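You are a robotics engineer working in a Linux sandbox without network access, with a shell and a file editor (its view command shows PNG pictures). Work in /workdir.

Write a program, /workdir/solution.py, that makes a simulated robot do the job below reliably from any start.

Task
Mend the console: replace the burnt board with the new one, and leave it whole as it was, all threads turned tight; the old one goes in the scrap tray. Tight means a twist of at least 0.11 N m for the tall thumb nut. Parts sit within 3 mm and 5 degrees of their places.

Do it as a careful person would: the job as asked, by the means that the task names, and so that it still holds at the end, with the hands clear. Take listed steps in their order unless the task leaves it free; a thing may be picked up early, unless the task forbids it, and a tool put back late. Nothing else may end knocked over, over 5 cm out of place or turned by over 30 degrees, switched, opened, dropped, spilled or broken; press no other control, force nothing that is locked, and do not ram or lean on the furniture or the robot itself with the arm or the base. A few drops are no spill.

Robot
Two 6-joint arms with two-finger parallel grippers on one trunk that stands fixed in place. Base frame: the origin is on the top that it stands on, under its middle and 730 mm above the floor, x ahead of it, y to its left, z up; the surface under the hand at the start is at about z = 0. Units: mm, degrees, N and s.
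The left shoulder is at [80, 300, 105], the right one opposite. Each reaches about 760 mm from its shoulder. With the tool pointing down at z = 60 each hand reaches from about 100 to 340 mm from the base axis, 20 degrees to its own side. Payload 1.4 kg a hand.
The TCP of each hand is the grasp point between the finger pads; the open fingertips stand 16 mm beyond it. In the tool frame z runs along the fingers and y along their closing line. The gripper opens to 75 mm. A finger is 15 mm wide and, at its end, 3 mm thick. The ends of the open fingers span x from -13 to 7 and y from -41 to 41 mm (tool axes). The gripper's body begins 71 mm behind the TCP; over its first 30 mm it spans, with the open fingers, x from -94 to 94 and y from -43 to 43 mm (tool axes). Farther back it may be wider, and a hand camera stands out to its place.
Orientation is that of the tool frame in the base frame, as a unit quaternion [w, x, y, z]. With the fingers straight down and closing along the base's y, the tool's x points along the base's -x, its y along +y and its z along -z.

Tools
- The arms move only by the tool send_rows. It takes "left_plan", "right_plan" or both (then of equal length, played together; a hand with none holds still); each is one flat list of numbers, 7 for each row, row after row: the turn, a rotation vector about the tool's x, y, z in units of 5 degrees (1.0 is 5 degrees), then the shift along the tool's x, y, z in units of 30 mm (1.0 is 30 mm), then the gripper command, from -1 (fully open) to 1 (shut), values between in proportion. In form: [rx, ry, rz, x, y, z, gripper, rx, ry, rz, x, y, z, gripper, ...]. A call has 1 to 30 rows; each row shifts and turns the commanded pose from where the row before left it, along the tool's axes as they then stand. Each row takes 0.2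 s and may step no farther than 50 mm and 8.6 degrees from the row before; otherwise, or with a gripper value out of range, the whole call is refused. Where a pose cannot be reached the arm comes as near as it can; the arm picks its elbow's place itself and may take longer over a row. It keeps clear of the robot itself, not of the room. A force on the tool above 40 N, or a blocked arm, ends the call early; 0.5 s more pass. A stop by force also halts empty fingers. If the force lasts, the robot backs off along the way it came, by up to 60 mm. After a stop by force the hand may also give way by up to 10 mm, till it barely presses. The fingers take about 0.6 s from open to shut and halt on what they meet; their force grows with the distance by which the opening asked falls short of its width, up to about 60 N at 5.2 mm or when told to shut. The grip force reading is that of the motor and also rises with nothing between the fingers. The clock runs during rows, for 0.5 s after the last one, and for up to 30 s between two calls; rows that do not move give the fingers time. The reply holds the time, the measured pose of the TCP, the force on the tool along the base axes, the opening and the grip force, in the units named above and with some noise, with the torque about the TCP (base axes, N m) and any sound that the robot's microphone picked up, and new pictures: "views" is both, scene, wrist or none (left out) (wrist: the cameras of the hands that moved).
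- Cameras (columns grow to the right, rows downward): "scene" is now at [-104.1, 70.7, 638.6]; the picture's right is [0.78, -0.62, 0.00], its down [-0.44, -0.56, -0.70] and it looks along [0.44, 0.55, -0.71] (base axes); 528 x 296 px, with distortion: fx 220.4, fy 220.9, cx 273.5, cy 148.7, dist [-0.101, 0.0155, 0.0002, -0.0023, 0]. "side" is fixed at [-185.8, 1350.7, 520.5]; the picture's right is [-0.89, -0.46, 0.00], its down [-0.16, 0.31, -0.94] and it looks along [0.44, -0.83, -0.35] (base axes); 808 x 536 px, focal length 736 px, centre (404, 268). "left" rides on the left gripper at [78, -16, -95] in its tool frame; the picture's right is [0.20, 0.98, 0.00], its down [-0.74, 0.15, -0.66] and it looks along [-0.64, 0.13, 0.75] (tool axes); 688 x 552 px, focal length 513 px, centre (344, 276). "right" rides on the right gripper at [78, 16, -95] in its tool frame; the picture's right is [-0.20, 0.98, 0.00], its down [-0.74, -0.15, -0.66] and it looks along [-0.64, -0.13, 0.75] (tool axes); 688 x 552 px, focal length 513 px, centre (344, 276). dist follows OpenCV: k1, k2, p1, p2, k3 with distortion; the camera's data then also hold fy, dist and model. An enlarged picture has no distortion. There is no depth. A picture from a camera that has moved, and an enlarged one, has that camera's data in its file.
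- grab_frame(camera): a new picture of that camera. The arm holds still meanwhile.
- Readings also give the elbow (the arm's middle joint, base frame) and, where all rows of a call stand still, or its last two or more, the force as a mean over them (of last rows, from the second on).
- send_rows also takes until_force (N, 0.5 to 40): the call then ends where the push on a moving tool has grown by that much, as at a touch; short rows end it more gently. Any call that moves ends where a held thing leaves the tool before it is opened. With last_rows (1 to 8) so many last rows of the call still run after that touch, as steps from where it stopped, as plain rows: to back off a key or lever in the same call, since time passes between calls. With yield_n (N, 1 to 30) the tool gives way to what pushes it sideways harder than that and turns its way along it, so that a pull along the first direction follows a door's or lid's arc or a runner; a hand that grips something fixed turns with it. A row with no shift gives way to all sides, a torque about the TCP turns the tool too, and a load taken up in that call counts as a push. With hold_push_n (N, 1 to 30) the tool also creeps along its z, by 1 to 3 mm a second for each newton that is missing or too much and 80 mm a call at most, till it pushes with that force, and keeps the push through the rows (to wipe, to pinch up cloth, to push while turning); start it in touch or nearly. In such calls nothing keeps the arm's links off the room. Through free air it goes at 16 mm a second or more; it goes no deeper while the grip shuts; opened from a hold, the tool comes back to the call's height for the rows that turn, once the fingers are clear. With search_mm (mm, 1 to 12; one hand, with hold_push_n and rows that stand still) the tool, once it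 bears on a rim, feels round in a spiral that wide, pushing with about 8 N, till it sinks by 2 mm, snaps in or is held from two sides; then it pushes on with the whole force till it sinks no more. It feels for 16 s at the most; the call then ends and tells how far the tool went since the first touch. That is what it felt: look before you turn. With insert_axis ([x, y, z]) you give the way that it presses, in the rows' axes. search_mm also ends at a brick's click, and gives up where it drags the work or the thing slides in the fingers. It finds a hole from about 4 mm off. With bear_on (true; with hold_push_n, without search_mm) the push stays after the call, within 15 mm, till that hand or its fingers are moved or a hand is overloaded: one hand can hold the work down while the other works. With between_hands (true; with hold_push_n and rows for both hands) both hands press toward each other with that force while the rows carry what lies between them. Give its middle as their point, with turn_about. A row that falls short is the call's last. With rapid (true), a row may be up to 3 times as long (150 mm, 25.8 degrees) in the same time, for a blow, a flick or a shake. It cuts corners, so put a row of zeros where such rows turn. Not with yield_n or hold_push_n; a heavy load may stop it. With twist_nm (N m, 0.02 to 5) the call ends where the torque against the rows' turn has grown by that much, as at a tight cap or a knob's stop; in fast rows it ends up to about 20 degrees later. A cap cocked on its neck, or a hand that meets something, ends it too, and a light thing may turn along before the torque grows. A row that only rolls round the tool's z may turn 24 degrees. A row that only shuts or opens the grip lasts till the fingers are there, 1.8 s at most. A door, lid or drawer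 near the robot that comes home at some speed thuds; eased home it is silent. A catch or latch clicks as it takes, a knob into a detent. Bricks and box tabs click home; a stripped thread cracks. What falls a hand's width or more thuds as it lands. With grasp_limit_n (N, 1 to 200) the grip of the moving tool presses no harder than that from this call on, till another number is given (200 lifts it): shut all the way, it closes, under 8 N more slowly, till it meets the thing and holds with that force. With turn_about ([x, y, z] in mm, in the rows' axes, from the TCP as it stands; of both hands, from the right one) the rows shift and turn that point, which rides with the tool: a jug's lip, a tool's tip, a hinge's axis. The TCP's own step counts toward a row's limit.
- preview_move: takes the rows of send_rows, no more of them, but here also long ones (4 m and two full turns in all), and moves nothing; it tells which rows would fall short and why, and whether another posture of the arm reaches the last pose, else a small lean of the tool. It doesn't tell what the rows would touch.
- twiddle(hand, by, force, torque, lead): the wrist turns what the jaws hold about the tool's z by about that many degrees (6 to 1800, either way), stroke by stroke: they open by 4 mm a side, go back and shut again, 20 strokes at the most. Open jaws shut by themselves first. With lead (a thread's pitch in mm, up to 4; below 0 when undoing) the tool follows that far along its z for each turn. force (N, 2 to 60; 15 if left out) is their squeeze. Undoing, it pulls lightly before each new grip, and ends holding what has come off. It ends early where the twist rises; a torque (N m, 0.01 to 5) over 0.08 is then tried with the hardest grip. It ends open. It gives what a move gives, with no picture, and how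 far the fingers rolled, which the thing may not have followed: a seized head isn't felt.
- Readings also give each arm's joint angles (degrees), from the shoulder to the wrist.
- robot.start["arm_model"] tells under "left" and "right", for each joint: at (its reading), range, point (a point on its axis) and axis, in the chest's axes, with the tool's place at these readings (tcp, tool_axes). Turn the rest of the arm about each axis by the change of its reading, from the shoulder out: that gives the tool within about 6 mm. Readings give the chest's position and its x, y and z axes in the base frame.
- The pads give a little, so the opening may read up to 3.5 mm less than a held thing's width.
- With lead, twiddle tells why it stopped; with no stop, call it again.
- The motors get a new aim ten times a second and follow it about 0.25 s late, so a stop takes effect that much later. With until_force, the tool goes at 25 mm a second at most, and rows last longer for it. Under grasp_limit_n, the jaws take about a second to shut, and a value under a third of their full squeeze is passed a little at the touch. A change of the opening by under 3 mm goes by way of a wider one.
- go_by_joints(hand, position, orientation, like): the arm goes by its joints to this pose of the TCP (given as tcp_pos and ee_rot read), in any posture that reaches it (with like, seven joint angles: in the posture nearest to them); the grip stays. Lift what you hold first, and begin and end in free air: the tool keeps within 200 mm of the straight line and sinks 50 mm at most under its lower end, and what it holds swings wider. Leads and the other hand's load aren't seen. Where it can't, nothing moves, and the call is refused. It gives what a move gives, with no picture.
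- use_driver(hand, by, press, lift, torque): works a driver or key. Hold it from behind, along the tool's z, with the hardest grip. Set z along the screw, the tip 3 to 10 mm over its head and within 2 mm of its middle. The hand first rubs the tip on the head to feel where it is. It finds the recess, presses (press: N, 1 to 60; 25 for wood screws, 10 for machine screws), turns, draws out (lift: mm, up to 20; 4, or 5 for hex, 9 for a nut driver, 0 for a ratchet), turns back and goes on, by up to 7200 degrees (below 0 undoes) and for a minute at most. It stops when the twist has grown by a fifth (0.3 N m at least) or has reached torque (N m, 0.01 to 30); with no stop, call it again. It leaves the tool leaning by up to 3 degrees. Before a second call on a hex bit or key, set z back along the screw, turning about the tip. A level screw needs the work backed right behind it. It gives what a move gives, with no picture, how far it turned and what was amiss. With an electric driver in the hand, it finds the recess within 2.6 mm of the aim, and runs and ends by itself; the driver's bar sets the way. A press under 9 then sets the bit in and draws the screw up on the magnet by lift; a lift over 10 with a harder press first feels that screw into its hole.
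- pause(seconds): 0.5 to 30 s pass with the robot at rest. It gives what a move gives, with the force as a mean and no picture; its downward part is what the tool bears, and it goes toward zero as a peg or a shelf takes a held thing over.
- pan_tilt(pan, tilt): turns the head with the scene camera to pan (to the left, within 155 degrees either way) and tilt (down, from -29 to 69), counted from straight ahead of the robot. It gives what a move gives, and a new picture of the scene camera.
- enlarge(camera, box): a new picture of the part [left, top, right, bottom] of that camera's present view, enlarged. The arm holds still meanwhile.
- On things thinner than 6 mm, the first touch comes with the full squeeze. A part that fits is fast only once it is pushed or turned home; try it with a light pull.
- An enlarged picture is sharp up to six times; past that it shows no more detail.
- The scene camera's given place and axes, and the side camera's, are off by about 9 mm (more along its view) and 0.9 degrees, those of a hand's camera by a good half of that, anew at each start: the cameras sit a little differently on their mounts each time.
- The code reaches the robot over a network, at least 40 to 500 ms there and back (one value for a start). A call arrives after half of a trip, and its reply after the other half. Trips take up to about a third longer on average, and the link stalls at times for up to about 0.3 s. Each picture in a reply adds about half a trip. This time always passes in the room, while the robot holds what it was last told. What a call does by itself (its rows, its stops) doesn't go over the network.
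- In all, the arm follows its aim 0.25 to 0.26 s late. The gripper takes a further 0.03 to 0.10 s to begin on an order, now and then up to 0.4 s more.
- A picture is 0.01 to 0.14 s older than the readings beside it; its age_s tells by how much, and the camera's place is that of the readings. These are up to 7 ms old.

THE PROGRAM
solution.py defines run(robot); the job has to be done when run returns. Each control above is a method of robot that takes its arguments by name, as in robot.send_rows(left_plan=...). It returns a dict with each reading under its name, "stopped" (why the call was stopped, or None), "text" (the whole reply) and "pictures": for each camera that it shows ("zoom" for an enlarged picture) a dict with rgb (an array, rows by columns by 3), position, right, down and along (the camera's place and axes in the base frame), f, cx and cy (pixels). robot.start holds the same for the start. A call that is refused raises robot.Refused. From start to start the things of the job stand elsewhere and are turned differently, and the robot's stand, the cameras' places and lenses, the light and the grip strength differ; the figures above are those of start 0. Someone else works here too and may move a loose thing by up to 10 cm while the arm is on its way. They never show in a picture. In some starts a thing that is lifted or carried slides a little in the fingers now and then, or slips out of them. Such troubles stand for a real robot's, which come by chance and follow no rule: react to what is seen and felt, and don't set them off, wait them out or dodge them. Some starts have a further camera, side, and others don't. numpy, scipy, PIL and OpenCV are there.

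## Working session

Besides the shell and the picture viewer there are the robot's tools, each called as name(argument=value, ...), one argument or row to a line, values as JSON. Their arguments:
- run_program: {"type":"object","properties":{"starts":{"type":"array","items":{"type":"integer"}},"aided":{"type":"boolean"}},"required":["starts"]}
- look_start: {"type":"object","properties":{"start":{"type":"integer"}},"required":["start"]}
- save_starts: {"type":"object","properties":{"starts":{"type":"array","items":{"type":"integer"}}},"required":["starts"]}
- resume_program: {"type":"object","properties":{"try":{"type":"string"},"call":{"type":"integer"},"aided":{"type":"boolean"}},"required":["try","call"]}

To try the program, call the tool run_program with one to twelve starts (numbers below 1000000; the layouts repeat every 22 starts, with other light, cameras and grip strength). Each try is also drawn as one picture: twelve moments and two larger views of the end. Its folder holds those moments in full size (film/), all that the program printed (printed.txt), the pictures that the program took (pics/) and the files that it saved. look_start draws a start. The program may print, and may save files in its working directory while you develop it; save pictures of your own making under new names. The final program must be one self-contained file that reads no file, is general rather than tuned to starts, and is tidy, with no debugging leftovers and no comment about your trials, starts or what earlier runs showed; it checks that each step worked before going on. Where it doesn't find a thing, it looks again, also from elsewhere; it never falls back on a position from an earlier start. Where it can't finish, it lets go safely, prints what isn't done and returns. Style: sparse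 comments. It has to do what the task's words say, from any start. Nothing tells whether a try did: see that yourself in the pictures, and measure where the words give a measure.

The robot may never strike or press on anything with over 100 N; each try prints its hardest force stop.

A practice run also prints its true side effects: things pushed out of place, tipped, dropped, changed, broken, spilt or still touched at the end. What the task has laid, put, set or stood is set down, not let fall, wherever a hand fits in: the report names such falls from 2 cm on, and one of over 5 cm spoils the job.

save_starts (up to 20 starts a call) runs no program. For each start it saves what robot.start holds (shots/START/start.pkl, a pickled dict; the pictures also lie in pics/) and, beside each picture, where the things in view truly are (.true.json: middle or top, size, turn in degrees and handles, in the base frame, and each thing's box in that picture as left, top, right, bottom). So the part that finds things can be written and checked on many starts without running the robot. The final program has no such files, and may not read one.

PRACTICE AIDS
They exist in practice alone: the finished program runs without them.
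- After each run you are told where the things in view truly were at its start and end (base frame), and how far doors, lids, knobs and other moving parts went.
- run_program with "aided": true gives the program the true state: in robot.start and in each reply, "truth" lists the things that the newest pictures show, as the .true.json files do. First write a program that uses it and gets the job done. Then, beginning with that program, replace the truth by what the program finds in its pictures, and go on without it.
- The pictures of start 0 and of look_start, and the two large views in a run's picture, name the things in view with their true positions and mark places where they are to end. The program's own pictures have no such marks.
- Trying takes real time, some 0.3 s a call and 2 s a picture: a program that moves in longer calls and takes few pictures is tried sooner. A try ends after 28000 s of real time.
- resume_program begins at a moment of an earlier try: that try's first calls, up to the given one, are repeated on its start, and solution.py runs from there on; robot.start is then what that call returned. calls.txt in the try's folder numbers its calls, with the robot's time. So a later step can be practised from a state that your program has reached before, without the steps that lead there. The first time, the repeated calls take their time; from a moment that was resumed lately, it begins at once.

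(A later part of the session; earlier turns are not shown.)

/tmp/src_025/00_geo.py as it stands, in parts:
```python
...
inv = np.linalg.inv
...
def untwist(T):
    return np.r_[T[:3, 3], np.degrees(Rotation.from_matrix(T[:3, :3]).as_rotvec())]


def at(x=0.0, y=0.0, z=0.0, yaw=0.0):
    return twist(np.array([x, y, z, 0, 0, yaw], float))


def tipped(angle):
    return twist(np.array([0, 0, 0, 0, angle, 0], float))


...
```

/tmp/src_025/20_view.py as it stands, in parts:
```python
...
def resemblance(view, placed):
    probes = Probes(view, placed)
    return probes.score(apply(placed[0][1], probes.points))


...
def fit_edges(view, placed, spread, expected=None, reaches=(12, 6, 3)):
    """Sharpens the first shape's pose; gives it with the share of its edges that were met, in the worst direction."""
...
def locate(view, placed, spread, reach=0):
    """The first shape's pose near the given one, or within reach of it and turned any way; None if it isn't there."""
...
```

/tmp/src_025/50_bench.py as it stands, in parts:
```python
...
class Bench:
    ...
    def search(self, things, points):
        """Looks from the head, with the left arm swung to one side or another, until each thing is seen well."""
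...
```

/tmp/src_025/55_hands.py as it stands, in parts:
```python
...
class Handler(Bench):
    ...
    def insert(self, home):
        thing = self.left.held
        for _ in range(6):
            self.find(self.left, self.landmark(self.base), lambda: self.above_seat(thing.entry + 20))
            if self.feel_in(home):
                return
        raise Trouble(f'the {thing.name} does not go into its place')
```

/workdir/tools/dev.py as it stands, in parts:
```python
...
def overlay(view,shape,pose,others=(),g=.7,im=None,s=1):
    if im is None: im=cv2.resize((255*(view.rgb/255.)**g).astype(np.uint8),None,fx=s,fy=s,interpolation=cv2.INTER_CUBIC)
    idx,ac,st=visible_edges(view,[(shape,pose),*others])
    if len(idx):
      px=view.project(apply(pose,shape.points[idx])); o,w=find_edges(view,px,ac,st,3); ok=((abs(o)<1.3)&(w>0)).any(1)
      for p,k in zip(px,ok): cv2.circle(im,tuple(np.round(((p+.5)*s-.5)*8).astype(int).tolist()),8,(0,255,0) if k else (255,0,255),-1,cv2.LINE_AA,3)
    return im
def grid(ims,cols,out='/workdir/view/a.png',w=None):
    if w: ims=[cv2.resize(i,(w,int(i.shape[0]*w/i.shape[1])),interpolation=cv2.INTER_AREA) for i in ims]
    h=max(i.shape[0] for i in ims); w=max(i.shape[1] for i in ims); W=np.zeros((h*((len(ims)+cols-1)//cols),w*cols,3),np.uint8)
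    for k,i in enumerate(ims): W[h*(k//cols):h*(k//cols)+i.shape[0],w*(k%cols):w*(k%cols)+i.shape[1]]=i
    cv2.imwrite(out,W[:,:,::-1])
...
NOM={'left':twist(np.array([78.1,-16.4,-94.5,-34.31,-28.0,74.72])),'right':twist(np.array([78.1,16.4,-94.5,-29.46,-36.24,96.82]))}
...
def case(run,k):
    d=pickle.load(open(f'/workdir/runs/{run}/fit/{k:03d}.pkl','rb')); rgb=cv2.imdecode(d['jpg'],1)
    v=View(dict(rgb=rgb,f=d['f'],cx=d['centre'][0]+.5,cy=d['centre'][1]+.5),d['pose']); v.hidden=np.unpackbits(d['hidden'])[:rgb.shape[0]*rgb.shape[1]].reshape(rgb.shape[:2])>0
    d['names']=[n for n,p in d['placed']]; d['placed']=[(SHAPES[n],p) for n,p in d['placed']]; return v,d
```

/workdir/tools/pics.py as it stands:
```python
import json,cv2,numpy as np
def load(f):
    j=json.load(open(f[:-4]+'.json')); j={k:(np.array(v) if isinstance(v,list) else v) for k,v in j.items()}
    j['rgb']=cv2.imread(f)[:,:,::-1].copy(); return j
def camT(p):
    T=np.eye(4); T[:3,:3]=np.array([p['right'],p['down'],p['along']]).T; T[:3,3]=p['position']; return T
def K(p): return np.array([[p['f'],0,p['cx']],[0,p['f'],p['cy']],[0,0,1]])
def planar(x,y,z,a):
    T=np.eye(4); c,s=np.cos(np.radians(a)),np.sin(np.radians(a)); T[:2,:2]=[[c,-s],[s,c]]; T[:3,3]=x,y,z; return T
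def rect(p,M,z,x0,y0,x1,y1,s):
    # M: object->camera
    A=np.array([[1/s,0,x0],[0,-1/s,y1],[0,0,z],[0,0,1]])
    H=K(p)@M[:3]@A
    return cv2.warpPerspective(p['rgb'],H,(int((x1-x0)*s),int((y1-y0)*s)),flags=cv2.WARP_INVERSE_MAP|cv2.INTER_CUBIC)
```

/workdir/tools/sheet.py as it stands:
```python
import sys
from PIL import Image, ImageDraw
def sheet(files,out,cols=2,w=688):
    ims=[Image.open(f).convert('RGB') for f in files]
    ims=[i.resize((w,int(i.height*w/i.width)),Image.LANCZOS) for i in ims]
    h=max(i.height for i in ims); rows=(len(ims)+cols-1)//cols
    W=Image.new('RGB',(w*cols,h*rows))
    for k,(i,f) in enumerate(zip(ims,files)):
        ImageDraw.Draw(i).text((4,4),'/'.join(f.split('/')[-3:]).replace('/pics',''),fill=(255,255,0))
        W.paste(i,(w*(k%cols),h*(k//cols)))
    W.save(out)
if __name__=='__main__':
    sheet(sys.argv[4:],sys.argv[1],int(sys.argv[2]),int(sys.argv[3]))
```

View /workdir/runs/025_start133/film.png

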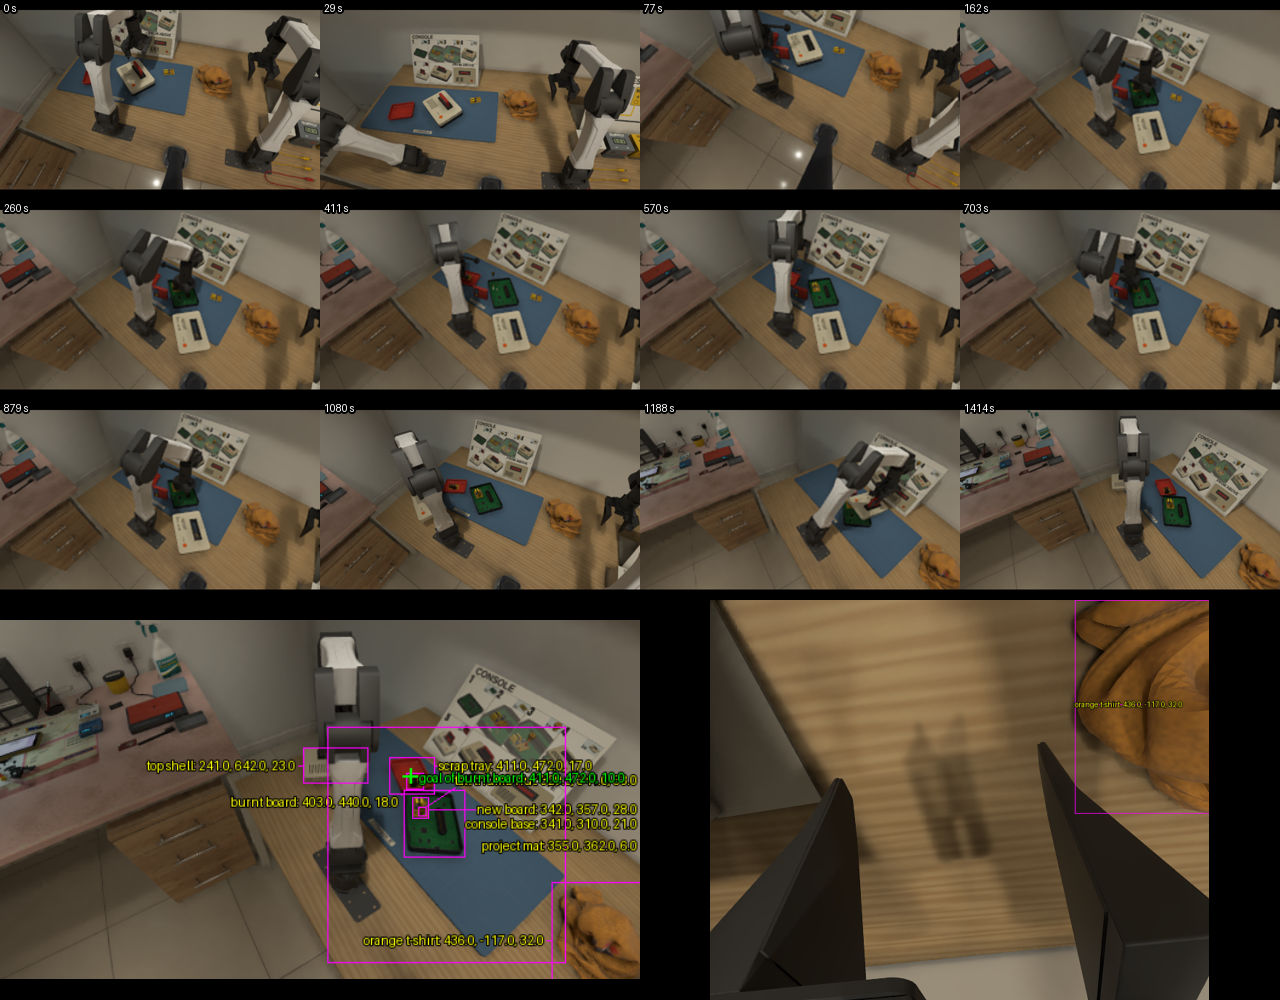

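```bash
cd /workdir && sed -n '17,86p' runs/025_start133/log.txt | grep -v "mv settle" | sed 's/  */ /g; s/\[ /[/g' | cut -c1-150 | grep -v " mv "; awk '/c545 mv/{f=1} f' runs/025_start133/log.txt | sed 's/  */ /g; s/\[ /[/g' | cut -c1-150 | head -8; cd runs/025_start133/fit; python3 /workdir/tools/sheet.py /workdir/view/a.png 4 480 003.jpg 147.jpg 148.jpg 151.jpg 152.jpg 153.jpg 163.jpg 187.jpg
```

```text
 32.1 c18 STEP 1 take the cartridge out
 38.4 c20 fit#1 top shell 0.94 [-0.4 0.9 0.7 0.2 0.1 0.1]
 38.4 c20 see top shell [351.4 292.9 30.2 -132.8] 0.6 bend [1.4 -1. ]
 40.4 c22 fit#2 top shell 0.95 [-1. -1.2 0.2 -0.1 -0. 0.2]
 40.4 c22 see top shell [351.3 294.4 30.3 -132.6] 1.5 bend [1.3 -1.1]
 44.1 c24 grip (0, 40) 13.4 [369. 277.4 85.4 47.1 -0.2 -0.1]
 46.8 c26 ! send_rows {'heard': 'pop'}
 49.5 c27 > put_aside left
 49.5 c27 spot for cartridge [330. 75. 6. -132.8]
 54.0 c29 fit#3 cartridge NONE
 54.0 c29 fit#4 cartridge NONE
 54.0 c29 fit#5 cartridge NONE
 54.0 c29 fit#6 cartridge NONE
 54.0 c29 fit#7 cartridge NONE
 54.0 c29 HELD off [176.1 106. 7.7 -0.3 0.2 -0.2] inhand [0.7 0. -0.7 -0. -0.1 -0. ]
 58.3 c31 touch 19.213134129336026
 59.5 c32 spot for cartridge [240. 405. 6. -73.]
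 66.0 c34 fit#8 cartridge NONE
 66.0 c34 fit#9 cartridge NONE
 66.0 c34 fit#10 cartridge NONE
 66.0 c34 fit#11 cartridge NONE
 66.0 c34 fit#12 cartridge NONE
 66.0 c34 HELD off [-12.6 -180.4 12.9 1.2 0.6 59.7] inhand [0.7 0. -0.7 -0. -0.1 -0. ]
 74.9 c39 touch 7.313134129336007
 77.2 c41 grip (29.5,) 29.2 [246.5 407.2 81. 107.8 -1.4 -0.7]
 78.9 c43 fit#13 cartridge NONE
 78.9 c43 see cartridge [246.4 408.8 13.3 -72.2] None bend [1.3 -1.1]
 78.9 c43 > recover left cartridge
 82.2 c45 grip (60,) 60.2 [243.2 402.8 138. 107.6 -0.8 -0. ]
 82.2 c45 > hunt left cartridge
 86.1 c47 fit#14 cartridge NONE
 86.1 c47 fit#15 cartridge NONE
 86.1 c47 SCAN cartridge False 0 [246.4 408.8 6. -72.2]
 91.4 c49 fit#16 cartridge 0.54 [26.6 -0.1 -7.3 0.1 11. -4.3]
 91.4 c49 fit#17 cartridge NONE
 91.4 c49 SCAN cartridge False 0 [246.4 408.8 6. -72.2]
 98.6 c51 fit#18 cartridge NONE
 98.6 c51 fit#19 cartridge NONE
 98.6 c51 SCAN cartridge False 0 [246.4 408.8 6. -72.2]
 98.6 c51 > search 
 109.7 c56 spot cartridge [254.8 351. 6. -169. ] 0.73
 114.7 c58 fit#20 cartridge 0.61 [-14.1 -15.6 -17. 1.4 -1.9 -85.5]
 114.7 c58 fit#21 cartridge NONE
 114.7 c58 fit#22 cartridge 0.63 [-0.1 1.6 3.5 -1.2 0.2 -0.3]
 114.7 c58 see cartridge [264.3 368.5 -7.4 105.2] 1.5 bend [1.3 -1.1]
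 114.7 c58 SCAN cartridge True 0.0 [264.3 368.5 -7.4 105.2]
 114.7 c58 STEP 2 take the top shell off
```

View /workdir/view/a.png

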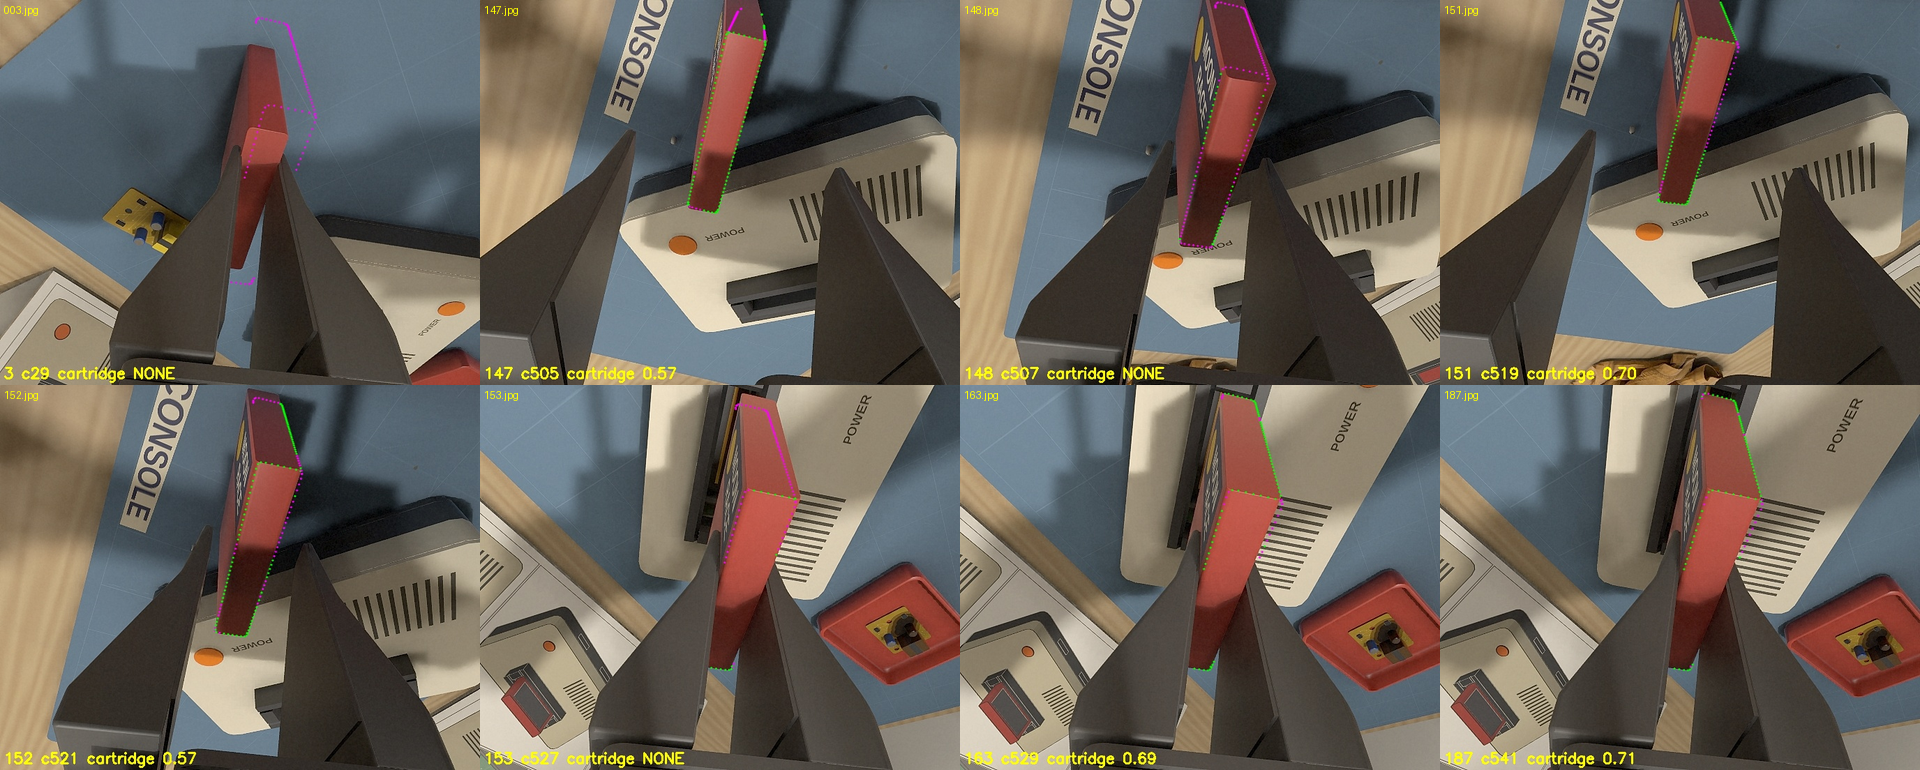

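```bash
cd /workdir && for r in 127 131; do grep -B12 -A14 -m1 "TROUBLE" runs/025_start$r/log.txt | grep -v "mv settle" | sed 's/  */ /g; s/\[ /[/g' | cut -c1-150; echo; done
```

```text
 698.4 c369 see console [356.9 231.8 4.8 -127.2] 2.2 bend [1.2 -3.2]
 703.2 c370 mv go 16 [212. 38.3 85.9 -28.2 0.6 0.2] err [-1.8 -0.4 -1.2 0.5 0.6 0. ] F [-0.6 -0.3 1.3] M 0.04 gap 75.0
 703.2 c371 fit#92 top shell 0.90 [1.3 -0.4 0.2 -0.1 -0.1 0.1]
 703.2 c371 see top shell [224.1 60.3 6.5 151.9] 1.4 bend [1.2 -3.2]
 705.0 c372 mv go 4 [212.9 40.2 62.8 -28.1 -0. 0.6] err [0. 0.7 1.6 -0. -0.1 -0.1] F [0.4 -1.2 0.8] M 0.02 gap 52.0
 705.0 c373 fit#93 top shell 0.95 [-1.4 -1.8 0.1 -0.3 0.2 0.2]
 705.0 c373 see top shell [226.2 61.2 6.6 152.1] 2.3 bend [1.2 -3.2]
 706.9 c374 mv go 5 [214.4 40.1 46.4 -28.1 -0.5 0.7] err [-0.4 -0.1 1.2 -0.3 -0.2 -0.2] F [-0.3 0. 1.7] M -0.02 gap 52.0
 708.4 c375 grip (0, 200) 31.5 [215.1 39.6 46.5 -27.8 -0.6 0.7]
 710.2 c376 mv go 3 [214.5 40.6 54.5 -27.8 -0.5 0.7] err [-0.6 1. 0. 0. 0.1 0. ] F [-0.9 1.2 -1.9] M -0.01 gap 31.1
 711.3 c377 mv go 1 [214.9 40.3 57.7 -27.7 -0.3 0.6] err [-0.2 0.7 -0.8 0.1 0.2 0.1] F [-0.7 1.6 -2.4] M 0.03 gap 31.1
 715.1 c378 ! send_rows {'stopped': 'stopped in row 16 (left hand): the held thing left the tool; the commanded pose is now the measured one'}
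 716.0 c379 TROUBLE the top shell has slipped from the fingers ['close_shell', 'find', '<genexpr>', 'sighted', 'travel', 'go', 'play']
 716.0 c379 > regroup
 716.0 c379 > recover left top shell
 717.4 c380 mv go 4 [304.9 198.9 137.5 27.9 -1.9 0. ] err [0.1 -0. 0.9 -0.1 -0.3 0. ] F [-0.1 -0.2 -1.5] M -0.01 gap 0.0
 718.8 c381 grip (60,) 60.0 [303.1 199.5 138.3 27.9 -1.5 -0.1]
 718.8 c381 > hunt left top shell
 721.7 c382 mv go 10 [266.1 228.9 137.1 -18.3 -0.6 0.1] err [-0.3 -0.9 2.1 -0. -0.6 0.5] F [-0.2 1. -1. ] M 0.01 gap 75.0
 721.7 c383 fit#94 top shell 0.91 [3.5 1.9 20.2 6. 10.1 -3.7]
 721.7 c383 fit#95 top shell 0.92 [3.5 1.9 -9.8 6. 10.1 -3.7]
 721.7 c383 fit#96 top shell 0.92 [0. 0. -0. 0. 0. 0.]
 721.7 c383 see top shell [292.6 216.9 26.2 -155.3] 0.0 bend [1.2 -3.2]
 721.7 c383 SCAN top shell True 0.0 [292.6 216.9 26.2 -155.3]
 721.7 c383 STEP 7 put the top shell on
 725.8 c384 mv go 14 [367.4 220.3 81.2 52.3 1.8 -0.3] err [-8.6 3. -1.1 0.3 1.8 -0.5] F [-0.7 0.3 -0.1] M -0.02 gap 75.0
 725.8 c385 fit#97 console NONE

 758.6 c392 fit#91 top shell 0.69 [-0.6 -0. -0.2 0.1 -0.1 -0.1]
 758.6 c392 see top shell [328.7 44.9 7.7 120.7] 0.6 bend [-1. -2.6]
 760.9 c393 mv go 5 [308.6 32.7 46.3 -59.3 -0.2 1.1] err [0.5 -0.4 -0.1 -0.3 -0.3 -0.1] F [0. 0.3 2.3] M 0.05 gap 51.5
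 762.3 c394 grip (0, 200) 31.3 [308.9 31.8 45.7 -59.3 -0.3 1.3]
 763.5 c395 mv go 2 [308.9 31.8 52.5 -59.3 0.1 1.2] err [0. -0. -1.2 0.1 0.4 0. ] F [-0.7 1. -0.7] M 0.0 gap 32.8
 764.6 c396 mv go 2 [308.7 32.3 55.4 -59.2 -0. 1. ] err [-0.2 0.5 -2.3 0.3 0.2 0.1] F [-0.1 0.8 -3.1] M 0.0 gap 31.3
 770.0 c397 mv go 23 [348.8 326.8 129.2 61. 0.4 -0.6] err [-2.3 1.6 -0.9 0.2 0.6 -0. ] F [2.4 0.2 0.1] M -0.01 gap 31.0
 770.0 c398 fit#92 top shell 0.95 [-1.5 -0.1 -8.6 0.1 0.5 0.2]
 770.0 c398 HELD off [-1.7 -93.4 54.7 -0.6 0.4 0.1] inhand [0.5 -0.1 -8.5 -0.1 0.1 0.2]
 770.0 c398 fit#93 console 0.82 [5. -3.9 -0.2 -0.4 -0.2 0.1]
 770.0 c398 see console [403.7 290.2 4. -118.9] 5.4 bend [-1.1 -3. ]
 773.1 c399 ! send_rows {'stopped': 'stopped in row 9 (left hand): the held thing left the tool; the commanded pose is now the measured one'}
 774.0 c400 TROUBLE the top shell has slipped from the fingers ['<module>', 'close_shell', 'travel', 'go', 'play']
 774.0 c400 > regroup
 774.0 c400 > recover left top shell
 775.6 c401 mv go 4 [416.3 291.5 146.3 61.1 -2.6 -0.1] err [-0.2 0.8 -0.6 0.1 -0.1 0.1] F [0.4 0.6 -1.4] M 0.04 gap 0.0
 777.1 c402 grip (60,) 60.5 [416.4 291.4 148.7 61.1 -2.8 -0.1]
 777.1 c402 > hunt left top shell
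 780.5 c403 mv go 13 [366. 302.4 135.8 1.3 -0.4 0. ] err [1.1 -0.3 0.8 0. -0.4 0.7] F [0.3 0.2 -2.2] M 0.03 gap 74.9
 780.5 c404 fit#94 top shell 0.96 [-3.1 -29.9 19.6 10.7 -4.5 -0.2]
 780.5 c404 fit#95 top shell 0.96 [-3.1 -29.9 -10.4 10.7 -4.5 -0.2]
 780.5 c404 fit#96 top shell 0.96 [-0. -0. 0. 0. -0. -0.]
 780.5 c404 see top shell [370.2 320.2 25.6 -119.7] 0.0 bend [-1. -2.6]
 780.5 c404 SCAN top shell True 0.0 [370.2 320.2 25.6 -119.7]
 780.5 c404 STEP 7 put the top shell on
 784.4 c405 mv go 12 [424.1 279.4 88. 60.3 0.7 0.1] err [-5.4 -1.6 6.8 -0.1 0.7 -0.7] F [1.5 -0.6 0.1] M -0.06 gap 74.9
 784.4 c406 fit#97 console NONE
```

```bash
cd /workdir && export OMP_NUM_THREADS=1 && cat > /tmp/t8.py <<'E'
import sys,time; sys.path.insert(0,'/workdir/tools'); exec(open('/workdir/tools/dev.py').read())
ims=[]
M=NOM['left']
for k in (3,8):
    v,d=case('025_start133',k); S,p=d['placed'][0]
    best=[]
    for slide in (0,10,20,30):
      for ang in (-45,-30,-15,0,15,30,45):
        pad=at(z=10)
        g=inv(M)@pad@tipped(ang)@inv(pad)@at(z=slide)@M@p
        q,s=locate(v,[(S,g)],np.array([3,.6,3,1,6,1]))
        if q is not None: best.append((round(s,2),slide,ang,untwist(inv(p)@q),q))
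    best.sort(key=lambda b:-b[0])
    for b in best[:5]: print(k,b[:4])
    ims.append(overlay(v,S,best[0][4] if best else p))
for k in (13,16,20):
    v,d=case('025_start133',k); ims.append(v.rgb)
grid(ims,3)
E
python3 /tmp/t8.py
```

```text
3 (np.float64(0.6), 20, -15, array([-17.38,  -0.34, -20.17,  -0.21,  -0.51,  -0.03]))
```

View /workdir/view/a.png

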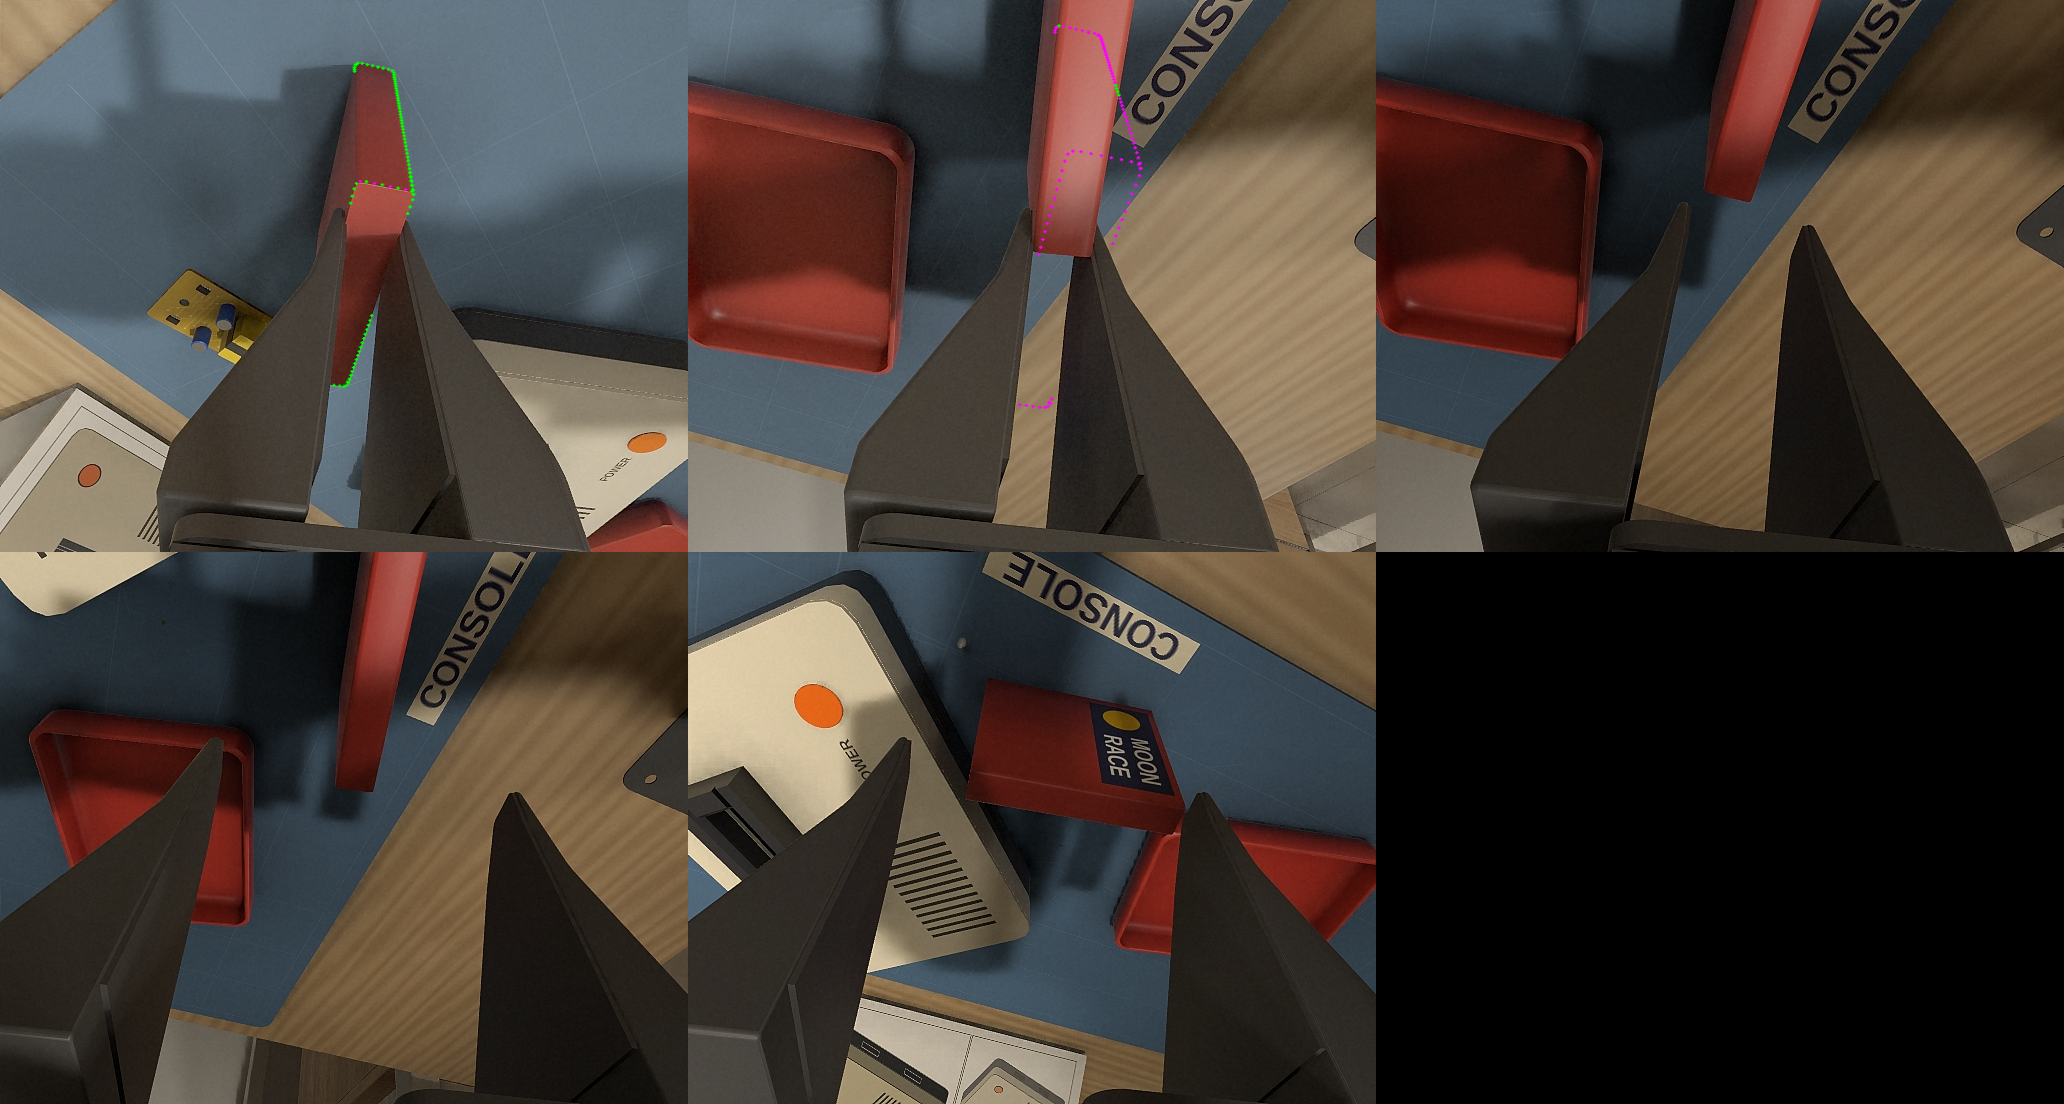

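```bash
cd /workdir && export OMP_NUM_THREADS=1 && cat > /tmp/t8.py <<'E'
import sys,time; sys.path.insert(0,'/workdir/tools'); exec(open('/workdir/tools/dev.py').read())
M=NOM['left']
for run,k in (('025_start133',3),('025_start133',8),('023_start110',76),('025_start131',92)):
    v,d=case(run,k); S,p=d['placed'][0]
    for slide in (0,12,20):
      for sp in ([8,.6,8,1,6,1],[12,.6,8,1,12,1],[12,.6,12,1,20,1]):
        t=time.time(); g=inv(M)@at(z=slide)@M@p
        q,s=locate(v,[(S,g)],np.array(sp)); print(run,k,slide,sp,round(s,2),None if q is None else untwist(inv(p)@q),f'{time.time()-t:.1f}s')
E
python3 /tmp/t8.py; cat > /tmp/held.py <<'E'
import glob,re,collections
C=collections.defaultdict(list)
for f in sorted(glob.glob('/workdir/runs/025_*/log.txt')):
    fits=[]
    for l in open(f):
        m=re.search(r'fit#(\d+) (.*?) (NONE|0\.\d+|1\.00)',l)
        if m: fits.append((m[2],0 if m[3]=='NONE' else float(m[3]),m[1]))
        elif 'HELD' in l: C[fits[0][0]].append((max(x[1] for x in fits),len(fits),f[-11:-8],fits[0][2])); fits=[]
        else: fits=[]
import numpy as np
for k,v in C.items():
    s=np.array([x[0] for x in v]); print(k,len(v),'pct',np.percentile(s,[5,25,50,75]).round(2),'none',[(x[2],x[3]) for x in v if x[0]==0])
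E
python3 /tmp/held.py
```

```text
025_start133 3 0 [8, 0.6, 8, 1, 6, 1] 0.93 [-17.25  -0.33 -20.06  -0.22  -0.75  -0.  ] 0.1s
025_start133 3 0 [12, 0.6, 8, 1, 12, 1] 0.93 [-17.27  -0.34 -20.1   -0.22  -0.74  -0.  ] 0.0s
025_start133 3 0 [12, 0.6, 12, 1, 20, 1] 0.93 [-17.3   -0.37 -20.21  -0.22  -0.76   0.01] 0.0s
025_start133 3 12 [8, 0.6, 8, 1, 6, 1] 0.93 [-17.27  -0.34 -20.15  -0.21  -0.76  -0.  ] 0.0s
025_start133 3 12 [12, 0.6, 8, 1, 12, 1] 0.93 [-17.29  -0.34 -20.17  -0.21  -0.75  -0.  ] 0.0s
025_start133 3 12 [12, 0.6, 12, 1, 20, 1] 0.93 [-17.3   -0.35 -20.21  -0.21  -0.76  -0.  ] 0.1s
025_start133 3 20 [8, 0.6, 8, 1, 6, 1] 0.93 [-17.27  -0.33 -20.18  -0.2   -0.76  -0.  ] 0.0s
025_start133 3 20 [12, 0.6, 8, 1, 12, 1] 0.93 [-17.3   -0.34 -20.22  -0.2   -0.76  -0.  ] 0.0s
025_start133 3 20 [12, 0.6, 12, 1, 20, 1] 0.93 [-17.29  -0.34 -20.2   -0.2   -0.76  -0.01] 0.0s
025_start133 8 0 [8, 0.6, 8, 1, 6, 1] 0.5 None 0.2s
025_start133 8 0 [12, 0.6, 8, 1, 12, 1] 0.5 None 0.2s
025_start133 8 0 [12, 0.6, 12, 1, 20, 1] 0.76 [ -6.73   0.2  -14.58  -0.75  36.43   0.87] 0.1s
025_start133 8 12 [8, 0.6, 8, 1, 6, 1] 0.5 None 0.2s
025_start133 8 12 [12, 0.6, 8, 1, 12, 1] 0.76 [ -3.45   0.25 -16.61  -0.6   33.55   1.4 ] 0.2s
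025_start133 8 12 [12, 0.6, 12, 1, 20, 1] 0.76 [ -7.02   0.25 -15.25  -0.59  36.3    0.81] 0.1s
025_start133 8 20 [8, 0.6, 8, 1, 6, 1] 0.5 None 0.2s
025_start133 8 20 [12, 0.6, 8, 1, 12, 1] 0.75 [ -4.91   0.19 -19.25  -0.11  33.23   1.3 ] 0.2s
025_start133 8 20 [12, 0.6, 12, 1, 20, 1] 0.72 [ -7.88   0.24 -16.58  -0.31  36.2    0.77] 0.2s
023_start110 76 0 [8, 0.6, 8, 1, 6, 1] 0.89 [  0.52  -0.22 -17.55  -0.18   1.23   0.15] 0.0s
023_start110 76 0 [12, 0.6, 8, 1, 12, 1] 0.87 [  0.52  -0.22 -17.54  -0.18   1.23   0.15] 0.0s
023_start110 76 0 [12, 0.6, 12, 1, 20, 1] 0.89 [  0.43  -0.26 -17.61  -0.21   1.27   0.15] 0.0s
023_start110 76 12 [8, 0.6, 8, 1, 6, 1] 0.89 [  0.35  -0.33 -17.67  -0.25   1.31   0.14] 0.0s
023_start110 76 12 [12, 0.6, 8, 1, 12, 1] 0.89 [  0.34  -0.33 -17.67  -0.25   1.32   0.14] 0.0s
023_start110 76 12 [12, 0.6, 12, 1, 20, 1] 0.89 [  0.31  -0.34 -17.68  -0.26   1.33   0.14] 0.0s
023_start110 76 20 [8, 0.6, 8, 1, 6, 1] 0.89 [  0.24  -0.39 -17.74  -0.29   1.37   0.14] 0.0s
023_start110 76 20 [12, 0.6, 8, 1, 12, 1] 0.89 [  0.23  -0.4  -17.75  -0.29   1.38   0.14] 0.0s
023_start110 76 20 [12, 0.6, 12, 1, 20, 1] 0.89 [  0.24  -0.39 -17.74  -0.29   1.37   0.14] 0.0s
025_start131 92 0 [8, 0.6, 8, 1, 6, 1] 0.95 [-1.46 -0.06 -8.64  0.05  0.51  0.16] 0.1s
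025_start131 92 0 [12, 0.6, 8, 1, 12, 1] 0.95 [-1.47 -0.06 -8.64  0.05  0.52  0.16] 0.1s
025_start131 92 0 [12, 0.6, 12, 1, 20, 1] 0.95 [-1.47 -0.06 -8.64  0.05  0.52  0.16] 0.1s
025_start131 92 12 [8, 0.6, 8, 1, 6, 1] 0.95 [-1.47 -0.06 -8.64  0.05  0.52  0.16] 0.1s
025_start131 92 12 [12, 0.6, 8, 1, 12, 1] 0.95 [-1.47 -0.06 -8.64  0.05  0.52  0.16] 0.1s
025_start131 92 12 [12, 0.6, 12, 1, 20, 1] 0.95 [-1.47 -0.06 -8.64  0.05  0.52  0.16] 0.1s
025_start131 92 20 [8, 0.6, 8, 1, 6, 1] 0.95 [-1.47 -0.06 -8.64  0.05  0.52  0.16] 0.1s
025_start131 92 20 [12, 0.6, 8, 1, 12, 1] 0.95 [-1.47 -0.06 -8.64  0.05  0.51  0.16] 0.1s
025_start131 92 20 [12, 0.6, 12, 1, 20, 1] 0.95 [-1.47 -0.06 -8.64  0.05  0.52  0.16] 0.1s
cartridge 99 pct [0.   0.68 0.84 0.92] none [('133', '3'), ('133', '8'), ('133', '153'), ('133', '189'), ('133', '195'), ('133', '201'), ('133', '207'), ('133', '213'), ('133', '219'), ('133', '225'), ('133', '231'), ('133', '237'), ('133', '243'), ('133', '249'), ('133', '254'), ('133', '259'), ('133', '264'), ('133', '269'), ('133', '274'), ('133', '279'), ('133', '284')]
top shell 59 pct [0.53 0.72 0.81 0.92] none [('130', '82'), ('130', '88')]
thumb nut 78 pct [0.58 0.68 0.75 0.79] none [('127', '60'), ('130', '58')]
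burnt board 24 pct [0.54 0.61 0.69 0.74] none []
new board 66 pct [0.62 0.78 0.84 0.9 ] none []
thumb nut@77 1 pct [0.45 0.45 0.45 0.45] none []
thumb nut@7 1 pct [0.91 0.91 0.91 0.91] none []
```

```bash
cd /workdir && python3 tools/sheet.py view/a.png 4 480 runs/025_start130/fit/082.jpg runs/025_start130/fit/088.jpg runs/025_start127/fit/060.jpg runs/025_start130/fit/058.jpg; awk '/STEP 7/{f=1} /STEP 8/{f=0} f' runs/025_start130/log.txt | grep -v " mv " | sed 's/  */ /g; s/\[ /[/g' | cut -c1-130
```

```text
 815.6 c396 STEP 7 put the top shell on
 818.5 c398 fit#78 console 0.67 [-4. -1.2 0.6 -0.1 0. 0.2]
 818.5 c398 see console [363.2 228.7 5.9 -89.7] 4.1 bend [1.4 0.9]
 821.5 c400 fit#79 console 0.71 [-0.8 -0.3 -1.2 -0.3 0.2 0. ]
 821.5 c400 see console [363.2 229.2 4.6 -89.7] 0.5 bend [1.2 0.5]
 827.4 c402 fit#80 top shell 0.93 [-3.8 0. 0. -0.3 0.9 0. ]
 827.4 c402 see top shell [327.7 434.3 5.6 10.2] 3.8 bend [1.2 0.5]
 829.5 c404 fit#81 top shell 0.94 [0.8 -0.2 -0.2 -0.2 -0. 0.1]
 829.5 c404 see top shell [328.5 434.2 5.4 10.4] 0.9 bend [1.2 0.5]
 836.3 c408 grip (0, 200) 31.5 [325.6 458.1 44. 10.3 -0.1 -0.5]
 845.1 c413 fit#82 top shell NONE
 845.1 c413 fit#83 top shell NONE
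 845.1 c413 fit#84 top shell NONE
 845.1 c413 fit#85 top shell NONE
 845.1 c413 fit#86 top shell NONE
 845.1 c413 HELD off [3.4 -90.4 66.4 0.3 -0.6 0.3] inhand [-0.5 0. 0.4 0. -0.1 0. ]
 845.1 c413 fit#87 console 0.81 [5.1 -0.8 1.4 -0.2 -0.2 -0.2]
 845.1 c413 see console [363. 224.6 6.3 -89.9] 4.6 bend [1.5 0.4]
 849.5 c414 > feel_in 
 850.7 c416 fit#88 top shell NONE
 850.7 c416 fit#89 top shell NONE
 850.7 c416 fit#90 top shell NONE
 850.7 c416 fit#91 top shell NONE
 850.7 c416 fit#92 top shell NONE
 850.7 c416 HELD off [0.1 0.9 15. -0.2 -0.1 -0.2] inhand [-0.5 0. 0.4 0. -0.1 0. ]
 853.9 c418 fit#93 top shell NONE
 853.9 c418 fit#94 top shell 0.56 [1.1 0.4 6.6 0.4 -0.6 -0.2]
 853.9 c418 fit#95 top shell NONE
 853.9 c418 fit#96 top shell NONE
 853.9 c418 fit#97 top shell 0.64 [1.1 0.4 -5.4 0.4 -0.6 -0.1]
 853.9 c418 HELD off [2. 0.7 13.7 0.6 -0.6 -0. ] inhand [0.2 -0.1 1.2 0.4 0.4 -0.1]
 857.3 c420 fit#98 top shell NONE
 857.3 c420 fit#99 top shell NONE
 857.3 c420 fit#100 top shell 0.58 [0.2 0.3 11.3 0.2 -0.4 -0.1]
 857.3 c420 fit#101 top shell NONE
 857.3 c420 fit#102 top shell NONE
 857.3 c420 HELD off [0.8 -0. 8.3 0.3 -0.6 0.2] inhand [0.1 -0.2 0.6 0.2 0.8 -0.1]
 864.7 c422 ! send_rows {'heard': 'snap'}
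 867.3 c424 grip (47.5,) 47.3 [387.2 229. 66.4 -89.4 -0.1 -0.3]
 869.1 c426 fit#103 top shell 0.86 [0.6 1.5 0.4 0.1 -0.2 0.2]
 869.1 c426 MISFIT top shell [0.6 1.5 0.4 0.1 -0.2 0.2]
```

View /workdir/view/a.png

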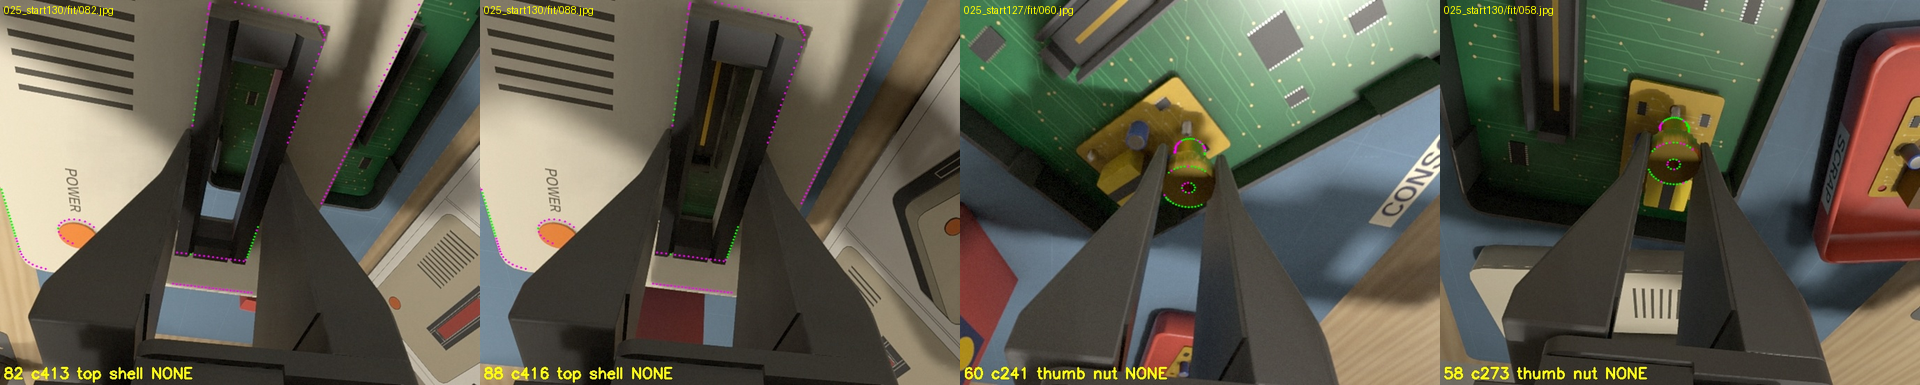

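```bash
cd /workdir && export OMP_NUM_THREADS=1 && cat > /tmp/t9.py <<'E'
import sys,time; sys.path.insert(0,'/workdir/tools'); exec(open('/workdir/tools/dev.py').read())
ims=[]
for run,k in (('025_start130',82),('025_start130',88)):
    v,d=case(run,k); S,p=d['placed'][0]
    for sp in ([3,.6,3,1,6,1],[5,.6,5,1,8,1]):
        q,s=fit_edges(v,[(S,p)],np.array(sp)); print(k,sp,s,untwist(inv(p)@q),resemblance(v,[(S,q)]))
    ims.append(overlay(v,S,q,s=1.4))
grid(ims,2)
E
python3 /tmp/t9.py
```

```text
82 [3, 0.6, 3, 1, 6, 1] 0.4737597724595863 [ 1.49  0.36  0.54  0.38 -0.42 -0.2 ] 0.6019196487985965
82 [5, 0.6, 5, 1, 8, 1] 0.4737920848929602 [ 1.5   0.36  0.54  0.38 -0.42 -0.2 ] 0.6019196487985965
88 [3, 0.6, 3, 1, 6, 1] 0.46418333399311185 [ 1.4   0.36  0.56  0.39 -0.46 -0.2 ] 0.6270655783752213
88 [5, 0.6, 5, 1, 8, 1] 0.4720759299848376 [ 1.42  0.36  0.56  0.39 -0.45 -0.2 ] 0.6270655783752213
```

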